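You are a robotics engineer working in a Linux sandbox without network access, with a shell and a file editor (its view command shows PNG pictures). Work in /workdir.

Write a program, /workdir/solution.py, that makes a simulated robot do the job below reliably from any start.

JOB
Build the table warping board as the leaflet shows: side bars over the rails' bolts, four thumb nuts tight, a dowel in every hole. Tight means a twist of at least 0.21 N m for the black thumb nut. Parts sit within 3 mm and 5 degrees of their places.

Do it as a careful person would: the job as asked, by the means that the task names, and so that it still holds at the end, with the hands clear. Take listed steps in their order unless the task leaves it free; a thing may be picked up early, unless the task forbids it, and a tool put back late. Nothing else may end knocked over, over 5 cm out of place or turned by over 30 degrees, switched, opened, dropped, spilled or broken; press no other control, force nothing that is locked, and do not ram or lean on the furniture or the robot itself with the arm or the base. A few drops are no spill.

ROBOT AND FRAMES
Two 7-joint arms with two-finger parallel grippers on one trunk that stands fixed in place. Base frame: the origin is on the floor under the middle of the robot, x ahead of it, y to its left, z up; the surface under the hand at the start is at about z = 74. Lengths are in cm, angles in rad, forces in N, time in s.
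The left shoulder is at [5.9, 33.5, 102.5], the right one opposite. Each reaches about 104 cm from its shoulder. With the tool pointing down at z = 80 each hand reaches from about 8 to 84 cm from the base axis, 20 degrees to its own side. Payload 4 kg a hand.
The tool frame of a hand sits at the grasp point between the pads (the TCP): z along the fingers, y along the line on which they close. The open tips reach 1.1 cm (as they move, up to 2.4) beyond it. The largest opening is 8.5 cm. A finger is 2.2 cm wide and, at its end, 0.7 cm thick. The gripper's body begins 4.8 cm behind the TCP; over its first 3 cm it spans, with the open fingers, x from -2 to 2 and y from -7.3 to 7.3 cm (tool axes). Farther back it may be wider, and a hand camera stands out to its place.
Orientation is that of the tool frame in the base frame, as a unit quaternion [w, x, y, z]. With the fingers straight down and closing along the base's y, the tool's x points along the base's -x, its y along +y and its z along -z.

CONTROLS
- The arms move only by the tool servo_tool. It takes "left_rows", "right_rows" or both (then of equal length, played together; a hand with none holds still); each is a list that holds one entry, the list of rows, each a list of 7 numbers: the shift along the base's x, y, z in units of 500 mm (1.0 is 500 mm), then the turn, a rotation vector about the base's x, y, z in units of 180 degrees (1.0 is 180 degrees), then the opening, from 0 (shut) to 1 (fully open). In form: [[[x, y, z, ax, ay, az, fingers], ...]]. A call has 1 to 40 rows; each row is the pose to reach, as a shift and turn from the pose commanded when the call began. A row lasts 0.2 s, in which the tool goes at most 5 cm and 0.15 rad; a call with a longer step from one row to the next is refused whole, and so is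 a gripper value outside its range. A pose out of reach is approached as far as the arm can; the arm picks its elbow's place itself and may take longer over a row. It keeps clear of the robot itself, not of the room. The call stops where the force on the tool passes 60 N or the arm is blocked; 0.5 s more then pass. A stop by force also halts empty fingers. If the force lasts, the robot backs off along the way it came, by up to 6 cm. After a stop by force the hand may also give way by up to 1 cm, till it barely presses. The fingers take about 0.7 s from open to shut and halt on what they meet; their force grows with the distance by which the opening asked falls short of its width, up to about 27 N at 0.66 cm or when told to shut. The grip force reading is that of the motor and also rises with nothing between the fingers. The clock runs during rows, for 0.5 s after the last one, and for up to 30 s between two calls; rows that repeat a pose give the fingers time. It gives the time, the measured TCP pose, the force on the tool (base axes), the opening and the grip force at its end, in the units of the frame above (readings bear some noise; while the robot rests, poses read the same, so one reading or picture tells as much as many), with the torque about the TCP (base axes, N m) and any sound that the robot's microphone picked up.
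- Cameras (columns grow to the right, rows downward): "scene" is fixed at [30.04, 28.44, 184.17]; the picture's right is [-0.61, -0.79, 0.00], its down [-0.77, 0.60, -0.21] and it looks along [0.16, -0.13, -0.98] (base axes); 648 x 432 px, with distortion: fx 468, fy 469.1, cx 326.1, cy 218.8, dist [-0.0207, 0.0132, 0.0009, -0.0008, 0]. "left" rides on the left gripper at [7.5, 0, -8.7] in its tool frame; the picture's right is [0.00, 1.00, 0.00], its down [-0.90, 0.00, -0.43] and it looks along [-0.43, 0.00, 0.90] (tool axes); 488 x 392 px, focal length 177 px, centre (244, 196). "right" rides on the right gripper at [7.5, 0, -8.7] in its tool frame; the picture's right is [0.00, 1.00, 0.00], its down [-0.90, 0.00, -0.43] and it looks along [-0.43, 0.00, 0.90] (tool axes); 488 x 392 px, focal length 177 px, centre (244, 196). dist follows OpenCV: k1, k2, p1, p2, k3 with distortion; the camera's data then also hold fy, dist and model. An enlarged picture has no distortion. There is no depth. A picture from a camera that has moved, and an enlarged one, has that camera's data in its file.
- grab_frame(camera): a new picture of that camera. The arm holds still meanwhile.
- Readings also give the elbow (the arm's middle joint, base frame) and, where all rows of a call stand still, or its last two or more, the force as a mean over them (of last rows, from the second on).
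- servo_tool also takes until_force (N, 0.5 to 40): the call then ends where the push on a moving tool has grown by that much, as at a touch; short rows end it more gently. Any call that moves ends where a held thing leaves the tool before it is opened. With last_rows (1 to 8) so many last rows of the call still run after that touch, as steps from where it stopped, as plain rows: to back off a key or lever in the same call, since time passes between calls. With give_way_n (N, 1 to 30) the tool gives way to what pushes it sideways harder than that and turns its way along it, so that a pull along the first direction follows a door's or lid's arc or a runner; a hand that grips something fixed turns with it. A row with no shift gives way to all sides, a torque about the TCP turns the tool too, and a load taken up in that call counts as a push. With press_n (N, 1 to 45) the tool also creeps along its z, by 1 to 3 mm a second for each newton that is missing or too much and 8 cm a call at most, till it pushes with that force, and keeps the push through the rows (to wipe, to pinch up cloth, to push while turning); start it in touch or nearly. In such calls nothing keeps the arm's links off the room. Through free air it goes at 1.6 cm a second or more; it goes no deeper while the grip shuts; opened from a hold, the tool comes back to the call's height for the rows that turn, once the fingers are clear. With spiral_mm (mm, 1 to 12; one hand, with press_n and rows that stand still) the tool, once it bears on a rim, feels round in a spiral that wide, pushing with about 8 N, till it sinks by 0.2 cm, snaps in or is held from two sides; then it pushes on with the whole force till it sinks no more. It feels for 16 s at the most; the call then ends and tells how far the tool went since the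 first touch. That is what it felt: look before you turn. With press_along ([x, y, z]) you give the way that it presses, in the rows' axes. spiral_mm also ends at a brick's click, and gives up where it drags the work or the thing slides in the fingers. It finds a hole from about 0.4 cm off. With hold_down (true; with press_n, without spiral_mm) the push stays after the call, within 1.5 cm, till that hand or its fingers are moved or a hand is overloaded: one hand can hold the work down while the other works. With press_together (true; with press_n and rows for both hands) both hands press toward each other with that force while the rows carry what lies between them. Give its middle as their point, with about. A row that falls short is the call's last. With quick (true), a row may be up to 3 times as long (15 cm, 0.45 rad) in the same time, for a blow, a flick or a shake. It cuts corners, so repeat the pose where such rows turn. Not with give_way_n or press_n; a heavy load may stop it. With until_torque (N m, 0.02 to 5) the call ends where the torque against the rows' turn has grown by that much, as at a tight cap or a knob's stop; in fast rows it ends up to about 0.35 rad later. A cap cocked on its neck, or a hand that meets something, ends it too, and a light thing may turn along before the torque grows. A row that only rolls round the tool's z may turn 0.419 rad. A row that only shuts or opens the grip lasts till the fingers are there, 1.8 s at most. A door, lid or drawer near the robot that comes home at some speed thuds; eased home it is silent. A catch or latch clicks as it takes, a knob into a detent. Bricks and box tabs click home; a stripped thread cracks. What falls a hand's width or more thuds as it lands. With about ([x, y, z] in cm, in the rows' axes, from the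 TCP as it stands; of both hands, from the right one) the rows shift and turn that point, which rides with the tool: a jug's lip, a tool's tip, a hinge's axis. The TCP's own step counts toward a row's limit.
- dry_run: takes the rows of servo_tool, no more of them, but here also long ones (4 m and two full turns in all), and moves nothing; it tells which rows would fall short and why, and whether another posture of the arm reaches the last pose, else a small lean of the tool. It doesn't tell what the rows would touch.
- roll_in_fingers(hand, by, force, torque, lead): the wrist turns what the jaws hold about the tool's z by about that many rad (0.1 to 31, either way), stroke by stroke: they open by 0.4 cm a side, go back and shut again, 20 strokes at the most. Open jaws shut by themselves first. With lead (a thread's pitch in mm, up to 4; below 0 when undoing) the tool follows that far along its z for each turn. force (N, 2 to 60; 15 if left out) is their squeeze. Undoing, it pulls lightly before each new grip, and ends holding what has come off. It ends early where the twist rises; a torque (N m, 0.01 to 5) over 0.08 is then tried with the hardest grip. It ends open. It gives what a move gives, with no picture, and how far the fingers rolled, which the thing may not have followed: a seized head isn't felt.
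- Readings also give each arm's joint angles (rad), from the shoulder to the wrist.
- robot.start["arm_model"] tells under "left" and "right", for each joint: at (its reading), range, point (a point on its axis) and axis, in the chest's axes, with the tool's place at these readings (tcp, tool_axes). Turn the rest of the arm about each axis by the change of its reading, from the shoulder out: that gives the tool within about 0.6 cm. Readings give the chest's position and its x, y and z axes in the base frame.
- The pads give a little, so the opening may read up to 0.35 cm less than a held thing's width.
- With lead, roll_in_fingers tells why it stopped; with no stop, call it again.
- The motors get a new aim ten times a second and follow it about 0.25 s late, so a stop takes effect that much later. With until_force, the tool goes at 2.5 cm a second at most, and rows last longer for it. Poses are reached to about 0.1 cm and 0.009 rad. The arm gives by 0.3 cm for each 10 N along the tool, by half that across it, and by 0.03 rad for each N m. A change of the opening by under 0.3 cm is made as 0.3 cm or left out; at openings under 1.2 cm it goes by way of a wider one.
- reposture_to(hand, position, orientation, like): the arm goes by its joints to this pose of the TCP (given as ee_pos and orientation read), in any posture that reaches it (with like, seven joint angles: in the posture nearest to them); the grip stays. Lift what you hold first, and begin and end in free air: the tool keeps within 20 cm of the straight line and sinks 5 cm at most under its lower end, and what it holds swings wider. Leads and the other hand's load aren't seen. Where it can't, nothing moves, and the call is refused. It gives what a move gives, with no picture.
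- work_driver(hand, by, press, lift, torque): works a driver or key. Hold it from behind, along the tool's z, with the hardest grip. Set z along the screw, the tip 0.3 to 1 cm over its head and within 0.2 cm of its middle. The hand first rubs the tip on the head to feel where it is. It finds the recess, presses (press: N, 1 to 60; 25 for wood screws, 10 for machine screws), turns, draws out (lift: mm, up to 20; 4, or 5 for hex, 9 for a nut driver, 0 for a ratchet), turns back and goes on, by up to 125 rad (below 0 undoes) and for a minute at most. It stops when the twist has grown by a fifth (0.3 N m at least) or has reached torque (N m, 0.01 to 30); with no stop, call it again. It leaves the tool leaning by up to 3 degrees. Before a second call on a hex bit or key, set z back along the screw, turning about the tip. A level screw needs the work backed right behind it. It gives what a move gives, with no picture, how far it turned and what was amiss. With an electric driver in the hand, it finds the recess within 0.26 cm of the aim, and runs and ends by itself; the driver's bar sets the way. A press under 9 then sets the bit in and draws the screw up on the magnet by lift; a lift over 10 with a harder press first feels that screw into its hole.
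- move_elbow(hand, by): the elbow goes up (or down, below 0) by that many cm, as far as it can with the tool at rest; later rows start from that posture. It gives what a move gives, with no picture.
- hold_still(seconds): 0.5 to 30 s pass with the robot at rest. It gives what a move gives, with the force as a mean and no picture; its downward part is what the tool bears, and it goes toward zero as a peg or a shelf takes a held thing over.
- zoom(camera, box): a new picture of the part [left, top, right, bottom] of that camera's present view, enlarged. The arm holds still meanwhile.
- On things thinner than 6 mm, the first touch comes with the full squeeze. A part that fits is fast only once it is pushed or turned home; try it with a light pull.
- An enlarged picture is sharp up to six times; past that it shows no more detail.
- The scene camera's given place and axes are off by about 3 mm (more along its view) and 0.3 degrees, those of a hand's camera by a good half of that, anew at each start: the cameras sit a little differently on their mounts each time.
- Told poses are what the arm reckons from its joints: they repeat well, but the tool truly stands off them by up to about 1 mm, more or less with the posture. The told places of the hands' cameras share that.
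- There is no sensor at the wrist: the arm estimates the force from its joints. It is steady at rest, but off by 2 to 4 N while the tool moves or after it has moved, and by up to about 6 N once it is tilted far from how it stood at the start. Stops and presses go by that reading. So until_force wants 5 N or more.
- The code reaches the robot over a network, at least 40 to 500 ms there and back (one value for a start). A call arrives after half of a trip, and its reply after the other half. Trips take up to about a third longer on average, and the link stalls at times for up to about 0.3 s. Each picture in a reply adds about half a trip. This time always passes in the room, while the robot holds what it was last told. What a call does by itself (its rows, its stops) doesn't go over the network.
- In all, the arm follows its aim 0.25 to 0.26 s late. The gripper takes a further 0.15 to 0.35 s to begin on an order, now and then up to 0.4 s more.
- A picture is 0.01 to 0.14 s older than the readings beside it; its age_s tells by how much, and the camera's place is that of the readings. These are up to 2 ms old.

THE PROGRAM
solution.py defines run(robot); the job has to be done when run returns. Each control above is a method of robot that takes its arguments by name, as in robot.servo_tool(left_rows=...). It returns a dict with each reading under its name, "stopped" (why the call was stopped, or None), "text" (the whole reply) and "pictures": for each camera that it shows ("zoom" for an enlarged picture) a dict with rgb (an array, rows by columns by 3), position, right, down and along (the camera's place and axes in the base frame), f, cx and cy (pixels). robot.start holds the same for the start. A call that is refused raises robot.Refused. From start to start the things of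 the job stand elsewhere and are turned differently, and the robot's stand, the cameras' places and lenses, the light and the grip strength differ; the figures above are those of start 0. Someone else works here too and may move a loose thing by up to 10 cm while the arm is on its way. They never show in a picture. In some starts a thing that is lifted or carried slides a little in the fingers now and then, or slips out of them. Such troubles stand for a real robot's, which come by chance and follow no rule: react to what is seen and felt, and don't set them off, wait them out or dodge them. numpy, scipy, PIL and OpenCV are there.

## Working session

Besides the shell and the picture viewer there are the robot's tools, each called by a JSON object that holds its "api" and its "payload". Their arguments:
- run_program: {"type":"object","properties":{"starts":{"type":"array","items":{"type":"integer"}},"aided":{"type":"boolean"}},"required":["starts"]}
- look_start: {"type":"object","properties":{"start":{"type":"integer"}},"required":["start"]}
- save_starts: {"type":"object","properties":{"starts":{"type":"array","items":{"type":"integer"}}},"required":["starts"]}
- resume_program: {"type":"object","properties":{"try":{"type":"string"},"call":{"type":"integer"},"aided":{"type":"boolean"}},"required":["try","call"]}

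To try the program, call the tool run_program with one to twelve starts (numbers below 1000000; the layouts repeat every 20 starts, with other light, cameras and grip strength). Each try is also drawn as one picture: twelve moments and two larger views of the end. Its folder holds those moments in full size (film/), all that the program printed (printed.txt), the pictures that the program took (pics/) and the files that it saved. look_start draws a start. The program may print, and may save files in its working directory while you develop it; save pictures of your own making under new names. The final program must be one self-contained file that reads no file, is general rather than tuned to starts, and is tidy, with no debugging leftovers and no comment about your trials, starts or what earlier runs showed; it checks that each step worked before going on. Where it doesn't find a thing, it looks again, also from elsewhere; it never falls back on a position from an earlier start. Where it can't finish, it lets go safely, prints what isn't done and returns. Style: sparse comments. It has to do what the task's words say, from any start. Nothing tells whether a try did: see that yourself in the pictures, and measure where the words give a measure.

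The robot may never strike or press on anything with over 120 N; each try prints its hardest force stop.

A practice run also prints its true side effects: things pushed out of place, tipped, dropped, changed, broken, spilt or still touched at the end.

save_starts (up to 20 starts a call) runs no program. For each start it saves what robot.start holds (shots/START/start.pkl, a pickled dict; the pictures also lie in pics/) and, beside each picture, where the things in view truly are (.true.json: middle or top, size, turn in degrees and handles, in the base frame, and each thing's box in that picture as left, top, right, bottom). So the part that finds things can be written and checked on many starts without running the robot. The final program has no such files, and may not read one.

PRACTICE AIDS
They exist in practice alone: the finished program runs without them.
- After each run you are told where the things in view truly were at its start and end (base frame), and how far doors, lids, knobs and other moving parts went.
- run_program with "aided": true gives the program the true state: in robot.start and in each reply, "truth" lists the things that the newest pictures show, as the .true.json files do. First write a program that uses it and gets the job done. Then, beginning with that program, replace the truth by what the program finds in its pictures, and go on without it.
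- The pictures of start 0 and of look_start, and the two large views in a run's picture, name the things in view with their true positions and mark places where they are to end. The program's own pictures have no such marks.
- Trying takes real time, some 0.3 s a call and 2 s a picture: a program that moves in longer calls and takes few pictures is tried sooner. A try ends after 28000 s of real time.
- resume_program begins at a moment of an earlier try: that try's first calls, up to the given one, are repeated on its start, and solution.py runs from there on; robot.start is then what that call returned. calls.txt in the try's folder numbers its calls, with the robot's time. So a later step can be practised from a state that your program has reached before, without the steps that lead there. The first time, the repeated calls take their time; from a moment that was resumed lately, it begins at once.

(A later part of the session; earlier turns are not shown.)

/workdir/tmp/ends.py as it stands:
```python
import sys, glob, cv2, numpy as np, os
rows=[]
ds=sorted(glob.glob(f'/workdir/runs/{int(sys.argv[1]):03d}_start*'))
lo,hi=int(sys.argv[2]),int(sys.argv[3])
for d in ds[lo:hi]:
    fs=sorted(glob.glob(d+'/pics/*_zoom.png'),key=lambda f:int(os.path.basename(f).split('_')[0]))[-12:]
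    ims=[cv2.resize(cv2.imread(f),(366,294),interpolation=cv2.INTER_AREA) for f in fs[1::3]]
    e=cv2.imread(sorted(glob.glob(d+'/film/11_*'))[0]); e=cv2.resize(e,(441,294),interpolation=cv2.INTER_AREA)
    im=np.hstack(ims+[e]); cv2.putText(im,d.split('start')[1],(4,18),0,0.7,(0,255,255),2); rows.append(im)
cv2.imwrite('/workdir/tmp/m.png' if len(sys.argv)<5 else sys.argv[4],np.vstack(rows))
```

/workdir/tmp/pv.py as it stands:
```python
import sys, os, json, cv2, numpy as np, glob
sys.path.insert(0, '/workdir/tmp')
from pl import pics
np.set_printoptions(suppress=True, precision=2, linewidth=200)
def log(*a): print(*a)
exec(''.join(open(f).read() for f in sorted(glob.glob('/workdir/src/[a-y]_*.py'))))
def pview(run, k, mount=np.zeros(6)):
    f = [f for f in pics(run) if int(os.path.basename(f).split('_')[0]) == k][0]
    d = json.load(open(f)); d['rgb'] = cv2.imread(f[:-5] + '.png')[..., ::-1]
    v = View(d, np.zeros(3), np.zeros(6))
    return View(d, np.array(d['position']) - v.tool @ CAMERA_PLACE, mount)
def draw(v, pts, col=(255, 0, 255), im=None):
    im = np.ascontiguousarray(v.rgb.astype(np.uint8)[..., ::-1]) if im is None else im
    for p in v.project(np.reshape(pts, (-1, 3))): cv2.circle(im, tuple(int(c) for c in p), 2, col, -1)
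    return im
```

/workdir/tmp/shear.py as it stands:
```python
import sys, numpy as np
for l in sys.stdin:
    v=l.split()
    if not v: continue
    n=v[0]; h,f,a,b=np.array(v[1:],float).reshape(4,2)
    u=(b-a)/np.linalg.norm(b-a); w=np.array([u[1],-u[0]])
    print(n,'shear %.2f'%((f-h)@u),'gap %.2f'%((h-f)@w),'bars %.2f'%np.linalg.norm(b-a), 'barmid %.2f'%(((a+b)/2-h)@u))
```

{"api": "run_program", "payload": {"starts": [1042,1043,1044,1045,1046,1047,1048,1049]}}

```text
start 1042: the program ran to its end; ended at 1778 s after 689 calls; force stops 0; side effects: none; picture: runs/066_start1042/film.png
truly, at the start (base frame, cm): head rail middle [49.5, 16.9, 75.7], turned -94.0 degrees; foot rail middle [40.3, 45.5, 76.3], turned 8.0 degrees; side bar middle [39.3, 52.5, 75.8], turned -82.0 degrees; side bar middle [38.4, 59.4, 75.8], turned -82.0 degrees; birch dowel middle [39.5, -5.7, 80.3], turned -90.0 degrees; birch dowel middle [39.5, -10.2, 80.3], turned -90.0 degrees; birch dowel middle [39.5, -14.7, 80.3], turned -90.0 degrees; birch dowel middle [39.5, -19.2, 80.3], turned -90.0 degrees; birch dowel middle [44.0, -5.7, 80.3], turned -90.0 degrees; birch dowel middle [44.0, -10.2, 80.3], turned -90.0 degrees; birch dowel middle [44.0, -14.7, 80.3], turned -90.0 degrees; birch dowel middle [44.0, -19.2, 80.3], turned -90.0 degrees; birch dowel middle [48.5, -5.7, 80.3], turned -90.0 degrees; birch dowel middle [48.5, -10.2, 80.3], turned -90.0 degrees; birch dowel middle [48.5, -14.7, 80.3], turned -90.0 degrees; birch dowel middle [48.5, -19.2, 80.3], turned -90.0 degrees
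truly, at the end (base frame, cm): head rail middle [54.2, 21.1, 75.7], turned -87.0 degrees; foot rail middle [30.2, 20.0, 75.7], turned -88.0 degrees; side bar middle [42.9, 4.6, 75.2], turned -87.0 degrees; side bar middle [41.5, 36.5, 75.2], turned -87.0 degrees; birch dowel middle [54.2, 21.0, 80.1], turned -54.0 degrees; birch dowel middle [30.5, 12.0, 80.1], turned -63.0 degrees; birch dowel middle [36.3, 4.2, 80.1], turned -68.0 degrees; birch dowel middle [40.7, 4.4, 80.1], turned -84.0 degrees; birch dowel middle [53.9, 26.1, 80.1], turned -53.0 degrees; birch dowel middle [34.9, 36.2, 80.1], turned -35.0 degrees; birch dowel middle [53.7, 31.0, 80.1], turned -51.0 degrees; birch dowel middle [39.3, 36.4, 80.1], turned -39.0 degrees; birch dowel middle [48.1, 36.8, 80.1], turned -37.0 degrees; black thumb nut middle [53.5, 37.0, 77.1], turned -164.0 degrees; black thumb nut middle [30.9, 4.0, 77.1], turned 116.0 degrees; black thumb nut middle [29.6, 36.0, 77.1], turned -171.0 degrees
Trying again: the load is not in the fingers.
Done: the frame.
Done: the thumb nuts.
Done: the dowels.

start 1043: the program ran to its end; ended at 1850 s after 692 calls; force stops 0; side effects: none; picture: runs/066_start1043/film.png
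truly, at the start (base frame, cm): head rail middle [57.4, 15.7, 75.7], turned -108.0 degrees; foot rail middle [46.7, 40.6, 76.3], turned 3.0 degrees; side bar middle [46.3, 47.6, 75.8], turned -87.0 degrees; side bar middle [47.0, 56.8, 75.8], turned -77.0 degrees; birch dowel middle [44.6, -10.0, 80.3], turned -90.0 degrees; birch dowel middle [44.6, -14.5, 80.3], turned -90.0 degrees; birch dowel middle [44.6, -19.0, 80.3], turned -90.0 degrees; birch dowel middle [44.6, -23.5, 80.3], turned -90.0 degrees; birch dowel middle [49.1, -10.0, 80.3], turned -90.0 degrees; birch dowel middle [49.1, -14.5, 80.3], turned -90.0 degrees; birch dowel middle [49.1, -19.0, 80.3], turned -90.0 degrees; birch dowel middle [49.1, -23.5, 80.3], turned -90.0 degrees; birch dowel middle [53.6, -10.0, 80.3], turned -90.0 degrees; birch dowel middle [53.6, -14.5, 80.3], turned -90.0 degrees; birch dowel middle [53.6, -19.0, 80.3], turned -90.0 degrees; birch dowel middle [53.6, -23.5, 80.3], turned -90.0 degrees
truly, at the end (base frame, cm): head rail middle [57.6, 15.4, 75.7], turned -90.0 degrees; foot rail middle [33.6, 15.3, 75.7], turned -90.0 degrees; side bar middle [45.6, -0.6, 75.2], turned -90.0 degrees; side bar middle [45.6, 31.4, 75.2], turned -90.0 degrees; birch dowel middle [57.5, 15.4, 80.1], turned -60.0 degrees; birch dowel middle [33.6, 7.3, 80.1], turned -61.0 degrees; birch dowel middle [43.4, 31.4, 80.1], turned -39.0 degrees; birch dowel middle [43.4, -0.7, 80.1], turned -63.0 degrees; birch dowel middle [57.5, 20.4, 80.1], turned -60.0 degrees; birch dowel middle [47.8, 31.4, 80.1], turned -44.0 degrees; birch dowel middle [39.0, 31.4, 80.1], turned -42.0 degrees; birch dowel middle [47.8, -0.6, 80.1], turned -65.0 degrees; birch dowel middle [57.5, 25.4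, 80.1], turned -57.0 degrees; birch dowel middle [52.2, 31.4, 80.1], turned -48.0 degrees; birch dowel middle [52.2, -0.6, 80.1], turned -71.0 degrees; birch dowel middle [39.0, -0.7, 80.1], turned -57.0 degrees
Done: the frame.
Done: the thumb nuts.
Done: the dowels.

start 1044: the program ran to its end; ended at 1984 s after 762 calls; force stops 0; side effects: none; picture: runs/066_start1044/film.png
truly, at the start (base frame, cm): head rail middle [57.4, 14.1, 75.7], turned 79.0 degrees; foot rail middle [54.9, 41.4, 76.3], turned -1.0 degrees; side bar middle [55.1, 48.4, 75.8], turned -91.0 degrees; side bar middle [55.2, 55.4, 75.8], turned -91.0 degrees; birch dowel middle [49.5, -10.7, 80.3], turned -90.0 degrees; birch dowel middle [49.5, -15.2, 80.3], turned -90.0 degrees; birch dowel middle [49.5, -19.7, 80.3], turned -90.0 degrees; birch dowel middle [49.5, -24.2, 80.3], turned -90.0 degrees; birch dowel middle [54.0, -10.7, 80.3], turned -90.0 degrees; birch dowel middle [54.0, -15.2, 80.3], turned -90.0 degrees; birch dowel middle [54.0, -19.7, 80.3], turned -90.0 degrees; birch dowel middle [54.0, -24.2, 80.3], turned -90.0 degrees; birch dowel middle [58.5, -10.7, 80.3], turned -90.0 degrees; birch dowel middle [58.5, -15.2, 80.3], turned -90.0 degrees; birch dowel middle [58.5, -19.7, 80.3], turned -90.0 degrees; birch dowel middle [58.5, -24.2, 80.3], turned -90.0 degrees
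truly, at the end (base frame, cm): head rail middle [58.0, 14.4, 75.7], turned -93.0 degrees; foot rail middle [34.1, 15.7, 75.7], turned -94.0 degrees; side bar middle [45.0, -1.0, 75.2], turned -93.0 degrees; side bar middle [47.0, 31.0, 75.2], turned -93.0 degrees; birch dowel middle [58.3, 19.4, 80.1], turned -59.0 degrees; birch dowel middle [33.5, 7.7, 80.1], turned -57.0 degrees; birch dowel middle [49.2, 30.8, 80.1], turned -43.0 degrees; birch dowel middle [38.4, -0.6, 80.1], turned -57.0 degrees; birch dowel middle [58.6, 24.4, 80.1], turned -58.0 degrees; birch dowel middle [58.0, 14.4, 80.1], turned -45.0 degrees; birch dowel middle [53.6, 30.6, 80.1], turned -35.0 degrees; birch dowel middle [47.2, -1.1, 80.1], turned -63.0 degrees; birch dowel middle [40.4, 31.3, 80.1], turned -51.0 degrees; birch dowel middle [44.8, 31.1, 80.1], turned -51.0 degrees; birch dowel middle [42.8, -0.8, 80.1], turned -63.0 degrees; birch dowel middle [51.6, -1.4, 80.1], turned -64.0 degrees
Done: the frame.
Trying again: the load is not in the fingers.
Done: the thumb nuts.
Done: the dowels.

start 1045: the program ran to its end; ended at 1975 s after 740 calls; force stops 0; side effects: none; picture: runs/066_start1045/film.png
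truly, at the start (base frame, cm): head rail middle [50.3, 19.8, 75.7], turned -83.0 degrees; foot rail middle [42.4, 48.9, 76.3], turned -4.0 degrees; side bar middle [42.9, 55.9, 75.8], turned -94.0 degrees; side bar middle [43.3, 62.9, 75.8], turned -94.0 degrees; birch dowel middle [39.5, -5.7, 80.3], turned -90.0 degrees; birch dowel middle [39.5, -10.2, 80.3], turned -90.0 degrees; birch dowel middle [39.5, -14.7, 80.3], turned -90.0 degrees; birch dowel middle [39.5, -19.2, 80.3], turned -90.0 degrees; birch dowel middle [44.0, -5.7, 80.3], turned -90.0 degrees; birch dowel middle [44.0, -10.2, 80.3], turned -90.0 degrees; birch dowel middle [44.0, -14.7, 80.3], turned -90.0 degrees; birch dowel middle [44.0, -19.2, 80.3], turned -90.0 degrees; birch dowel middle [48.5, -5.7, 80.3], turned -90.0 degrees; birch dowel middle [48.5, -10.2, 80.3], turned -90.0 degrees; birch dowel middle [48.5, -14.7, 80.3], turned -90.0 degrees; birch dowel middle [48.5, -19.2, 80.3], turned -90.0 degrees
truly, at the end (base frame, cm): head rail middle [54.2, 20.9, 75.7], turned -94.0 degrees; foot rail middle [30.3, 22.5, 75.7], turned -94.0 degrees; side bar middle [41.2, 5.8, 75.2], turned -94.0 degrees; side bar middle [43.4, 37.7, 75.2], turned -94.0 degrees; birch dowel middle [54.2, 21.0, 80.1], turned -55.0 degrees; birch dowel middle [29.7, 14.5, 80.1], turned -61.0 degrees; birch dowel middle [41.2, 37.8, 80.1], turned -27.0 degrees; birch dowel middle [38.9, 6.0, 80.1], turned -62.0 degrees; birch dowel middle [54.5, 25.9, 80.1], turned -53.0 degrees; birch dowel middle [45.5, 37.5, 80.1], turned -35.0 degrees; birch dowel middle [36.8, 38.1, 80.1], turned -29.0 degrees; birch dowel middle [43.3, 5.7, 80.1], turned -64.0 degrees; birch dowel middle [54.9, 30.9, 80.1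], turned -50.0 degrees; birch dowel middle [49.9, 37.2, 80.1], turned -39.0 degrees; birch dowel middle [34.6, 6.2, 80.1], turned -60.0 degrees; birch dowel middle [47.8, 5.4, 80.1], turned -65.0 degrees
Done: the frame.
Done: the thumb nuts.
Done: the dowels.

start 1046: the program ran to its end; ended at 1932 s after 718 calls; force stops 0; side effects: none; picture: runs/066_start1046/film.png
truly, at the start (base frame, cm): head rail middle [54.9, 7.1, 75.7], turned -84.0 degrees; foot rail middle [45.8, 36.0, 76.3], turned 2.0 degrees; side bar middle [45.5, 43.1, 75.8], turned -88.0 degrees; side bar middle [45.3, 50.1, 75.8], turned -88.0 degrees; birch dowel middle [44.5, -15.7, 80.3], turned -90.0 degrees; birch dowel middle [44.5, -20.2, 80.3], turned -90.0 degrees; birch dowel middle [44.5, -24.7, 80.3], turned -90.0 degrees; birch dowel middle [44.5, -29.2, 80.3], turned -90.0 degrees; birch dowel middle [49.0, -15.7, 80.3], turned -90.0 degrees; birch dowel middle [49.0, -20.2, 80.3], turned -90.0 degrees; birch dowel middle [49.0, -24.7, 80.3], turned -90.0 degrees; birch dowel middle [49.0, -29.2, 80.3], turned -90.0 degrees; birch dowel middle [53.5, -15.7, 80.3], turned -90.0 degrees; birch dowel middle [53.5, -20.2, 80.3], turned -90.0 degrees; birch dowel middle [53.5, -24.7, 80.3], turned -90.0 degrees; birch dowel middle [53.5, -29.2, 80.3], turned -90.0 degrees
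truly, at the end (base frame, cm): head rail middle [54.9, 9.7, 75.7], turned -89.0 degrees; foot rail middle [30.9, 9.4, 75.7], turned -89.0 degrees; side bar middle [43.1, -6.4, 75.2], turned -89.0 degrees; side bar middle [42.7, 25.6, 75.2], turned -89.0 degrees; birch dowel middle [54.8, 9.7, 80.1], turned -74.0 degrees; birch dowel middle [31.0, 1.4, 80.1], turned -54.0 degrees; birch dowel middle [44.9, 25.6, 80.1], turned -46.0 degrees; birch dowel middle [40.9, -6.5, 80.1], turned -59.0 degrees; birch dowel middle [54.8, 14.7, 80.1], turned -68.0 degrees; birch dowel middle [36.1, 25.5, 80.1], turned -43.0 degrees; birch dowel middle [36.5, -6.5, 80.1], turned -59.0 degrees; birch dowel middle [45.3, -6.4, 80.1], turned -62.0 degrees; birch dowel middle [54.7, 19.8, 80.1], turned -60.0 degrees; birch dowel middle [40.5, 25.5, 80.1], turned -45.0 degrees; birch dowel middle [49.3, 25.7, 80.1], turned -46.0 degrees; birch dowel middle [49.7, -6.4, 80.1], turned -63.0 degrees
Done: the frame.
Done: the thumb nuts.
Done: the dowels.

start 1047: the program ran to its end; ended at 1891 s after 715 calls; force stops 0; side effects: none; picture: runs/066_start1047/film.png
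truly, at the start (base frame, cm): head rail middle [52.0, 11.8, 75.7], turned -121.0 degrees; foot rail middle [45.2, 35.9, 76.3], turned -3.0 degrees; side bar middle [45.5, 42.9, 75.8], turned -93.0 degrees; side bar middle [45.2, 52.8, 75.8], turned 95.0 degrees; birch dowel middle [44.5, -15.7, 80.3], turned -90.0 degrees; birch dowel middle [44.5, -20.2, 80.3], turned -90.0 degrees; birch dowel middle [44.5, -24.7, 80.3], turned -90.0 degrees; birch dowel middle [44.5, -29.2, 80.3], turned -90.0 degrees; birch dowel middle [49.0, -15.7, 80.3], turned -90.0 degrees; birch dowel middle [49.0, -20.2, 80.3], turned -90.0 degrees; birch dowel middle [49.0, -24.7, 80.3], turned -90.0 degrees; birch dowel middle [49.0, -29.2, 80.3], turned -90.0 degrees; birch dowel middle [53.5, -15.7, 80.3], turned -90.0 degrees; birch dowel middle [53.5, -20.2, 80.3], turned -90.0 degrees; birch dowel middle [53.5, -24.7, 80.3], turned -90.0 degrees; birch dowel middle [53.5, -29.2, 80.3], turned -90.0 degrees
truly, at the end (base frame, cm): head rail middle [52.2, 9.8, 75.7], turned -91.0 degrees; foot rail middle [28.3, 10.3, 75.7], turned -92.0 degrees; side bar middle [39.8, -5.9, 75.2], turned -91.0 degrees; side bar middle [40.7, 26.1, 75.2], turned 89.0 degrees; birch dowel middle [28.1, 2.3, 80.1], turned -50.0 degrees; birch dowel middle [42.9, 26.0, 80.1], turned -45.0 degrees; birch dowel middle [33.2, -5.8, 80.1], turned -52.0 degrees; birch dowel middle [34.0, 26.2, 80.1], turned -42.0 degrees; birch dowel middle [47.2, 25.9, 80.1], turned -46.0 degrees; birch dowel middle [42.0, -6.0, 80.1], turned -60.0 degrees; birch dowel middle [52.4, 19.8, 80.1], turned -60.0 degrees; birch dowel middle [37.6, -5.9, 80.1], turned -60.0 degrees; birch dowel middle [46.4, -6.1,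 80.1], turned -61.0 degrees; black thumb nut middle [52.6, 25.8, 77.1], turned -102.0 degrees; black thumb nut middle [51.9, -6.2, 77.1], turned 129.0 degrees; black thumb nut middle [27.9, -5.7, 77.1], turned 163.0 degrees
Done: the frame.
Done: the thumb nuts.
Done: the dowels.

start 1048: the program ran to its end; ended at 1768 s after 691 calls; force stops 0; side effects: none; picture: runs/066_start1048/film.png
truly, at the start (base frame, cm): head rail middle [50.0, 22.9, 75.7], turned -89.0 degrees; foot rail middle [42.5, 50.9, 76.3], turned 3.0 degrees; side bar middle [42.2, 58.0, 75.8], turned -87.0 degrees; side bar middle [41.9, 65.0, 75.8], turned -87.0 degrees; birch dowel middle [40.7, -0.2, 80.3], turned -92.0 degrees; birch dowel middle [40.5, -4.7, 80.3], turned -92.0 degrees; birch dowel middle [40.3, -9.2, 80.3], turned -92.0 degrees; birch dowel middle [40.1, -13.7, 80.3], turned -92.0 degrees; birch dowel middle [45.1, -0.4, 80.3], turned -92.0 degrees; birch dowel middle [45.0, -4.9, 80.3], turned -92.0 degrees; birch dowel middle [44.8, -9.4, 80.3], turned -92.0 degrees; birch dowel middle [44.6, -13.9, 80.3], turned -92.0 degrees; birch dowel middle [49.6, -0.6, 80.3], turned -92.0 degrees; birch dowel middle [49.5, -5.1, 80.3], turned -92.0 degrees; birch dowel middle [49.3, -9.6, 80.3], turned -92.0 degrees; birch dowel middle [49.1, -14.1, 80.3], turned -92.0 degrees
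truly, at the end (base frame, cm): head rail middle [54.6, 25.4, 75.7], turned -91.0 degrees; foot rail middle [30.6, 25.8, 75.7], turned -91.0 degrees; side bar middle [42.2, 9.6, 75.2], turned -91.0 degrees; side bar middle [42.9, 41.6, 75.2], turned -91.0 degrees; birch dowel middle [54.5, 25.4, 80.1], turned -58.0 degrees; birch dowel middle [30.4, 17.8, 80.1], turned -67.0 degrees; birch dowel middle [40.7, 41.6, 80.1], turned -27.0 degrees; birch dowel middle [40.0, 9.6, 80.1], turned -71.0 degrees; birch dowel middle [54.6, 30.4, 80.1], turned -56.0 degrees; birch dowel middle [45.1, 41.5, 80.1], turned -37.0 degrees; birch dowel middle [36.3, 41.7, 80.1], turned -29.0 degrees; birch dowel middle [44.4, 9.5, 80.1], turned -71.0 degrees; birch dowel middle [54.7, 35.3, 80.1], turned -53.0 degrees; birch dowel middle [49.5, 41.5, 80.1], turned -41.0 degrees; birch dowel middle [35.6, 9.7, 80.1], turned -65.0 degrees; birch dowel middle [48.8, 9.4, 80.1], turned -72.0 degrees
Done: the frame.
Done: the thumb nuts.
Done: the dowels.

start 1049: the program ran to its end; ended at 1874 s after 729 calls; force stops 0; side effects: none; picture: runs/066_start1049/film.png
truly, at the start (base frame, cm): head rail middle [59.5, 11.0, 75.7], turned -115.0 degrees; foot rail middle [48.0, 41.3, 76.3], turned -3.0 degrees; side bar middle [48.3, 48.3, 75.8], turned -93.0 degrees; side bar middle [48.7, 55.3, 75.8], turned -93.0 degrees; birch dowel middle [49.5, -10.7, 80.3], turned -90.0 degrees; birch dowel middle [49.5, -15.2, 80.3], turned -90.0 degrees; birch dowel middle [49.5, -19.7, 80.3], turned -90.0 degrees; birch dowel middle [49.5, -24.2, 80.3], turned -90.0 degrees; birch dowel middle [54.0, -10.7, 80.3], turned -90.0 degrees; birch dowel middle [54.0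, -15.2, 80.3], turned -90.0 degrees; birch dowel middle [54.0, -19.7, 80.3], turned -90.0 degrees; birch dowel middle [54.0, -24.2, 80.3], turned -90.0 degrees; birch dowel middle [58.5, -10.7, 80.3], turned -90.0 degrees; birch dowel middle [58.5, -15.2, 80.3], turned -90.0 degrees; birch dowel middle [58.5, -19.7, 80.3], turned -90.0 degrees; birch dowel middle [58.5, -24.2, 80.3], turned -90.0 degrees
truly, at the end (base frame, cm): head rail middle [59.5, 14.5, 75.7], turned -90.0 degrees; foot rail middle [35.5, 14.5, 75.7], turned -91.0 degrees; side bar middle [47.4, -1.5, 75.2], turned -90.0 degrees; side bar middle [47.6, 30.5, 75.2], turned -90.0 degrees; birch dowel middle [59.4, 14.5, 80.1], turned -65.0 degrees; birch dowel middle [35.4, 6.4, 80.1], turned -59.0 degrees; birch dowel middle [45.4, 30.5, 80.1], turned -43.0 degrees; birch dowel middle [40.8, -1.5, 80.1], turned -59.0 degrees; birch dowel middle [59.5, 19.5, 80.1], turned -62.0 degrees; birch dowel middle [41.0, 30.5, 80.1], turned -50.0 degrees; birch dowel middle [54.2, 30.5, 80.1], turned -45.0 degrees; birch dowel middle [49.6, -1.5, 80.1], turned -64.0 degrees; birch dowel middle [59.5, 24.5, 80.1], turned -2.0 degrees; birch dowel middle [49.8, 30.5, 80.1], turned -51.0 degrees; birch dowel middle [45.2, -1.5, 80.1], turned -65.0 degrees; birch dowel middle [54.0, -1.5, 80.1], turned -66.0 degrees
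Done: the frame.
Done: the thumb nuts.
Trying again: the load is not in the fingers.
Done: the dowels.
```

```bash
cd /workdir; python3 tmp/ends.py 066 0 8 tmp/e66.png; python3 -c "
import cv2
im=cv2.imread('tmp/e66.png'); cv2.imwrite('tmp/e66.png',cv2.resize(im,None,fx=0.8,fy=0.8,interpolation=cv2.INTER_AREA))"; python3 tmp/shear.py <<E
1042 54.2 21.1 30.2 20.0 42.9 4.6 41.5 36.5
1043 57.6 15.4 33.6 15.3 45.6 -0.6 45.6 31.4
1044 58.0 14.4 34.1 15.7 45.0 -1.0 47.0 31.0
1045 54.2 20.9 30.3 22.5 41.2 5.8 43.4 37.7
1046 54.9 9.7 30.9 9.4 43.1 -6.4 42.7 25.6
1047 52.2 9.8 28.3 10.3 39.8 -5.9 40.7 26.1
1048 54.6 25.4 30.6 25.8 42.2 9.6 42.9 41.6
1049 59.5 14.5 35.5 14.5 47.4 -1.5 47.6 30.5
E
python3 tmp/fm.py <<E | awk '{print $1, $NF}'
66.1042 54.2 21.1 -87
66.1043 57.6 15.4 -90
66.1044 58.0 14.4 -93
66.1045 54.2 20.9 -94
66.1046 54.9 9.7 -89
66.1047 52.2 9.8 -91
66.1048 54.6 25.4 -91
66.1049 59.5 14.5 -90
E
cmp solution.py runs/066_start1049/solution.py && echo same-as-run; grep -h "Trying" runs/06[56]_start*/printed.txt | sort | uniq -c
```

```text
1042 shear -0.05 gap 24.03 bars 31.93 barmid -0.02
1043 shear -0.10 gap 24.00 bars 32.00 barmid -0.00
1044 shear -0.19 gap 23.93 bars 32.06 barmid -0.15
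1045 shear -0.05 gap 23.95 bars 31.98 barmid 0.03
1046 shear -0.00 gap 24.00 bars 32.00 barmid 0.05
1047 shear -0.17 gap 23.90 bars 32.01 barmid -0.04
1048 shear -0.12 gap 24.00 bars 32.01 barmid -0.06
1049 shear -0.15 gap 24.00 bars 32.00 barmid -0.07
66.1042 454:-0.04,-0.01(-0.01,-0.02)
66.1043 457:0.04,0.07(0.02,-0.04)
66.1044 528:0.10,0.01(0.03,0.07)
66.1045 510:0.07,0.05(-0.00,0.09)
66.1046 489:-0.02,0.03(-0.04,-0.07)
66.1047 481:0.03,0.08(-0.05,0.00)
66.1048 462:0.04,0.05(-0.00,0.06)
66.1049 459:0.16,0.02(0.11,0.08)
same-as-run
      6 Trying again: the load is not in the fingers.
      1 Trying again: the thumb nut has moved.
```

View /workdir/tmp/e66.png

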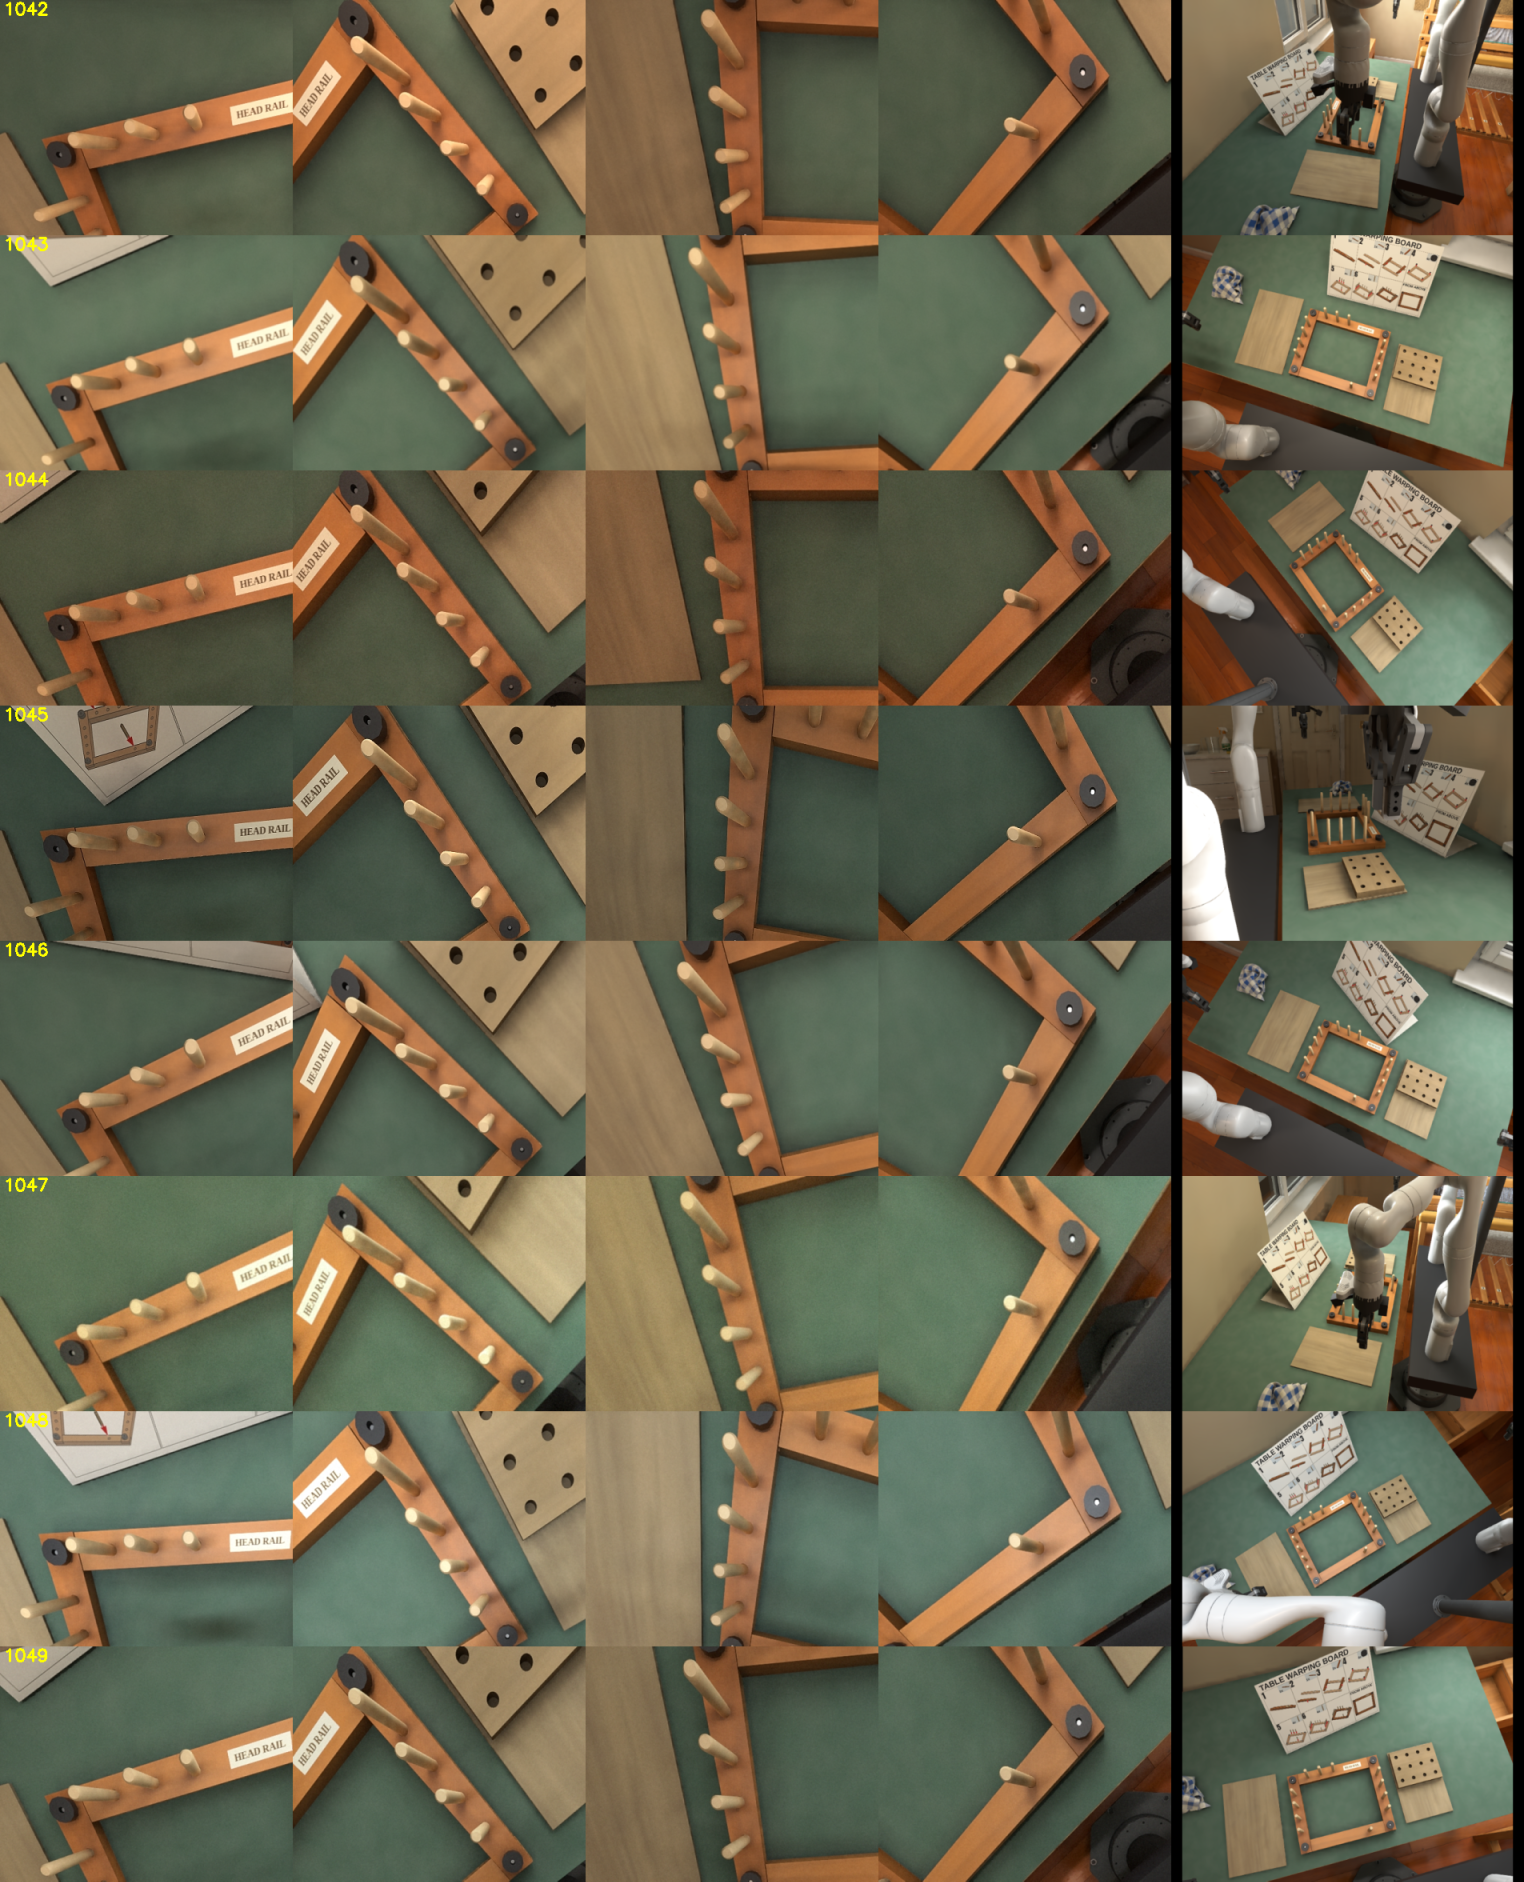

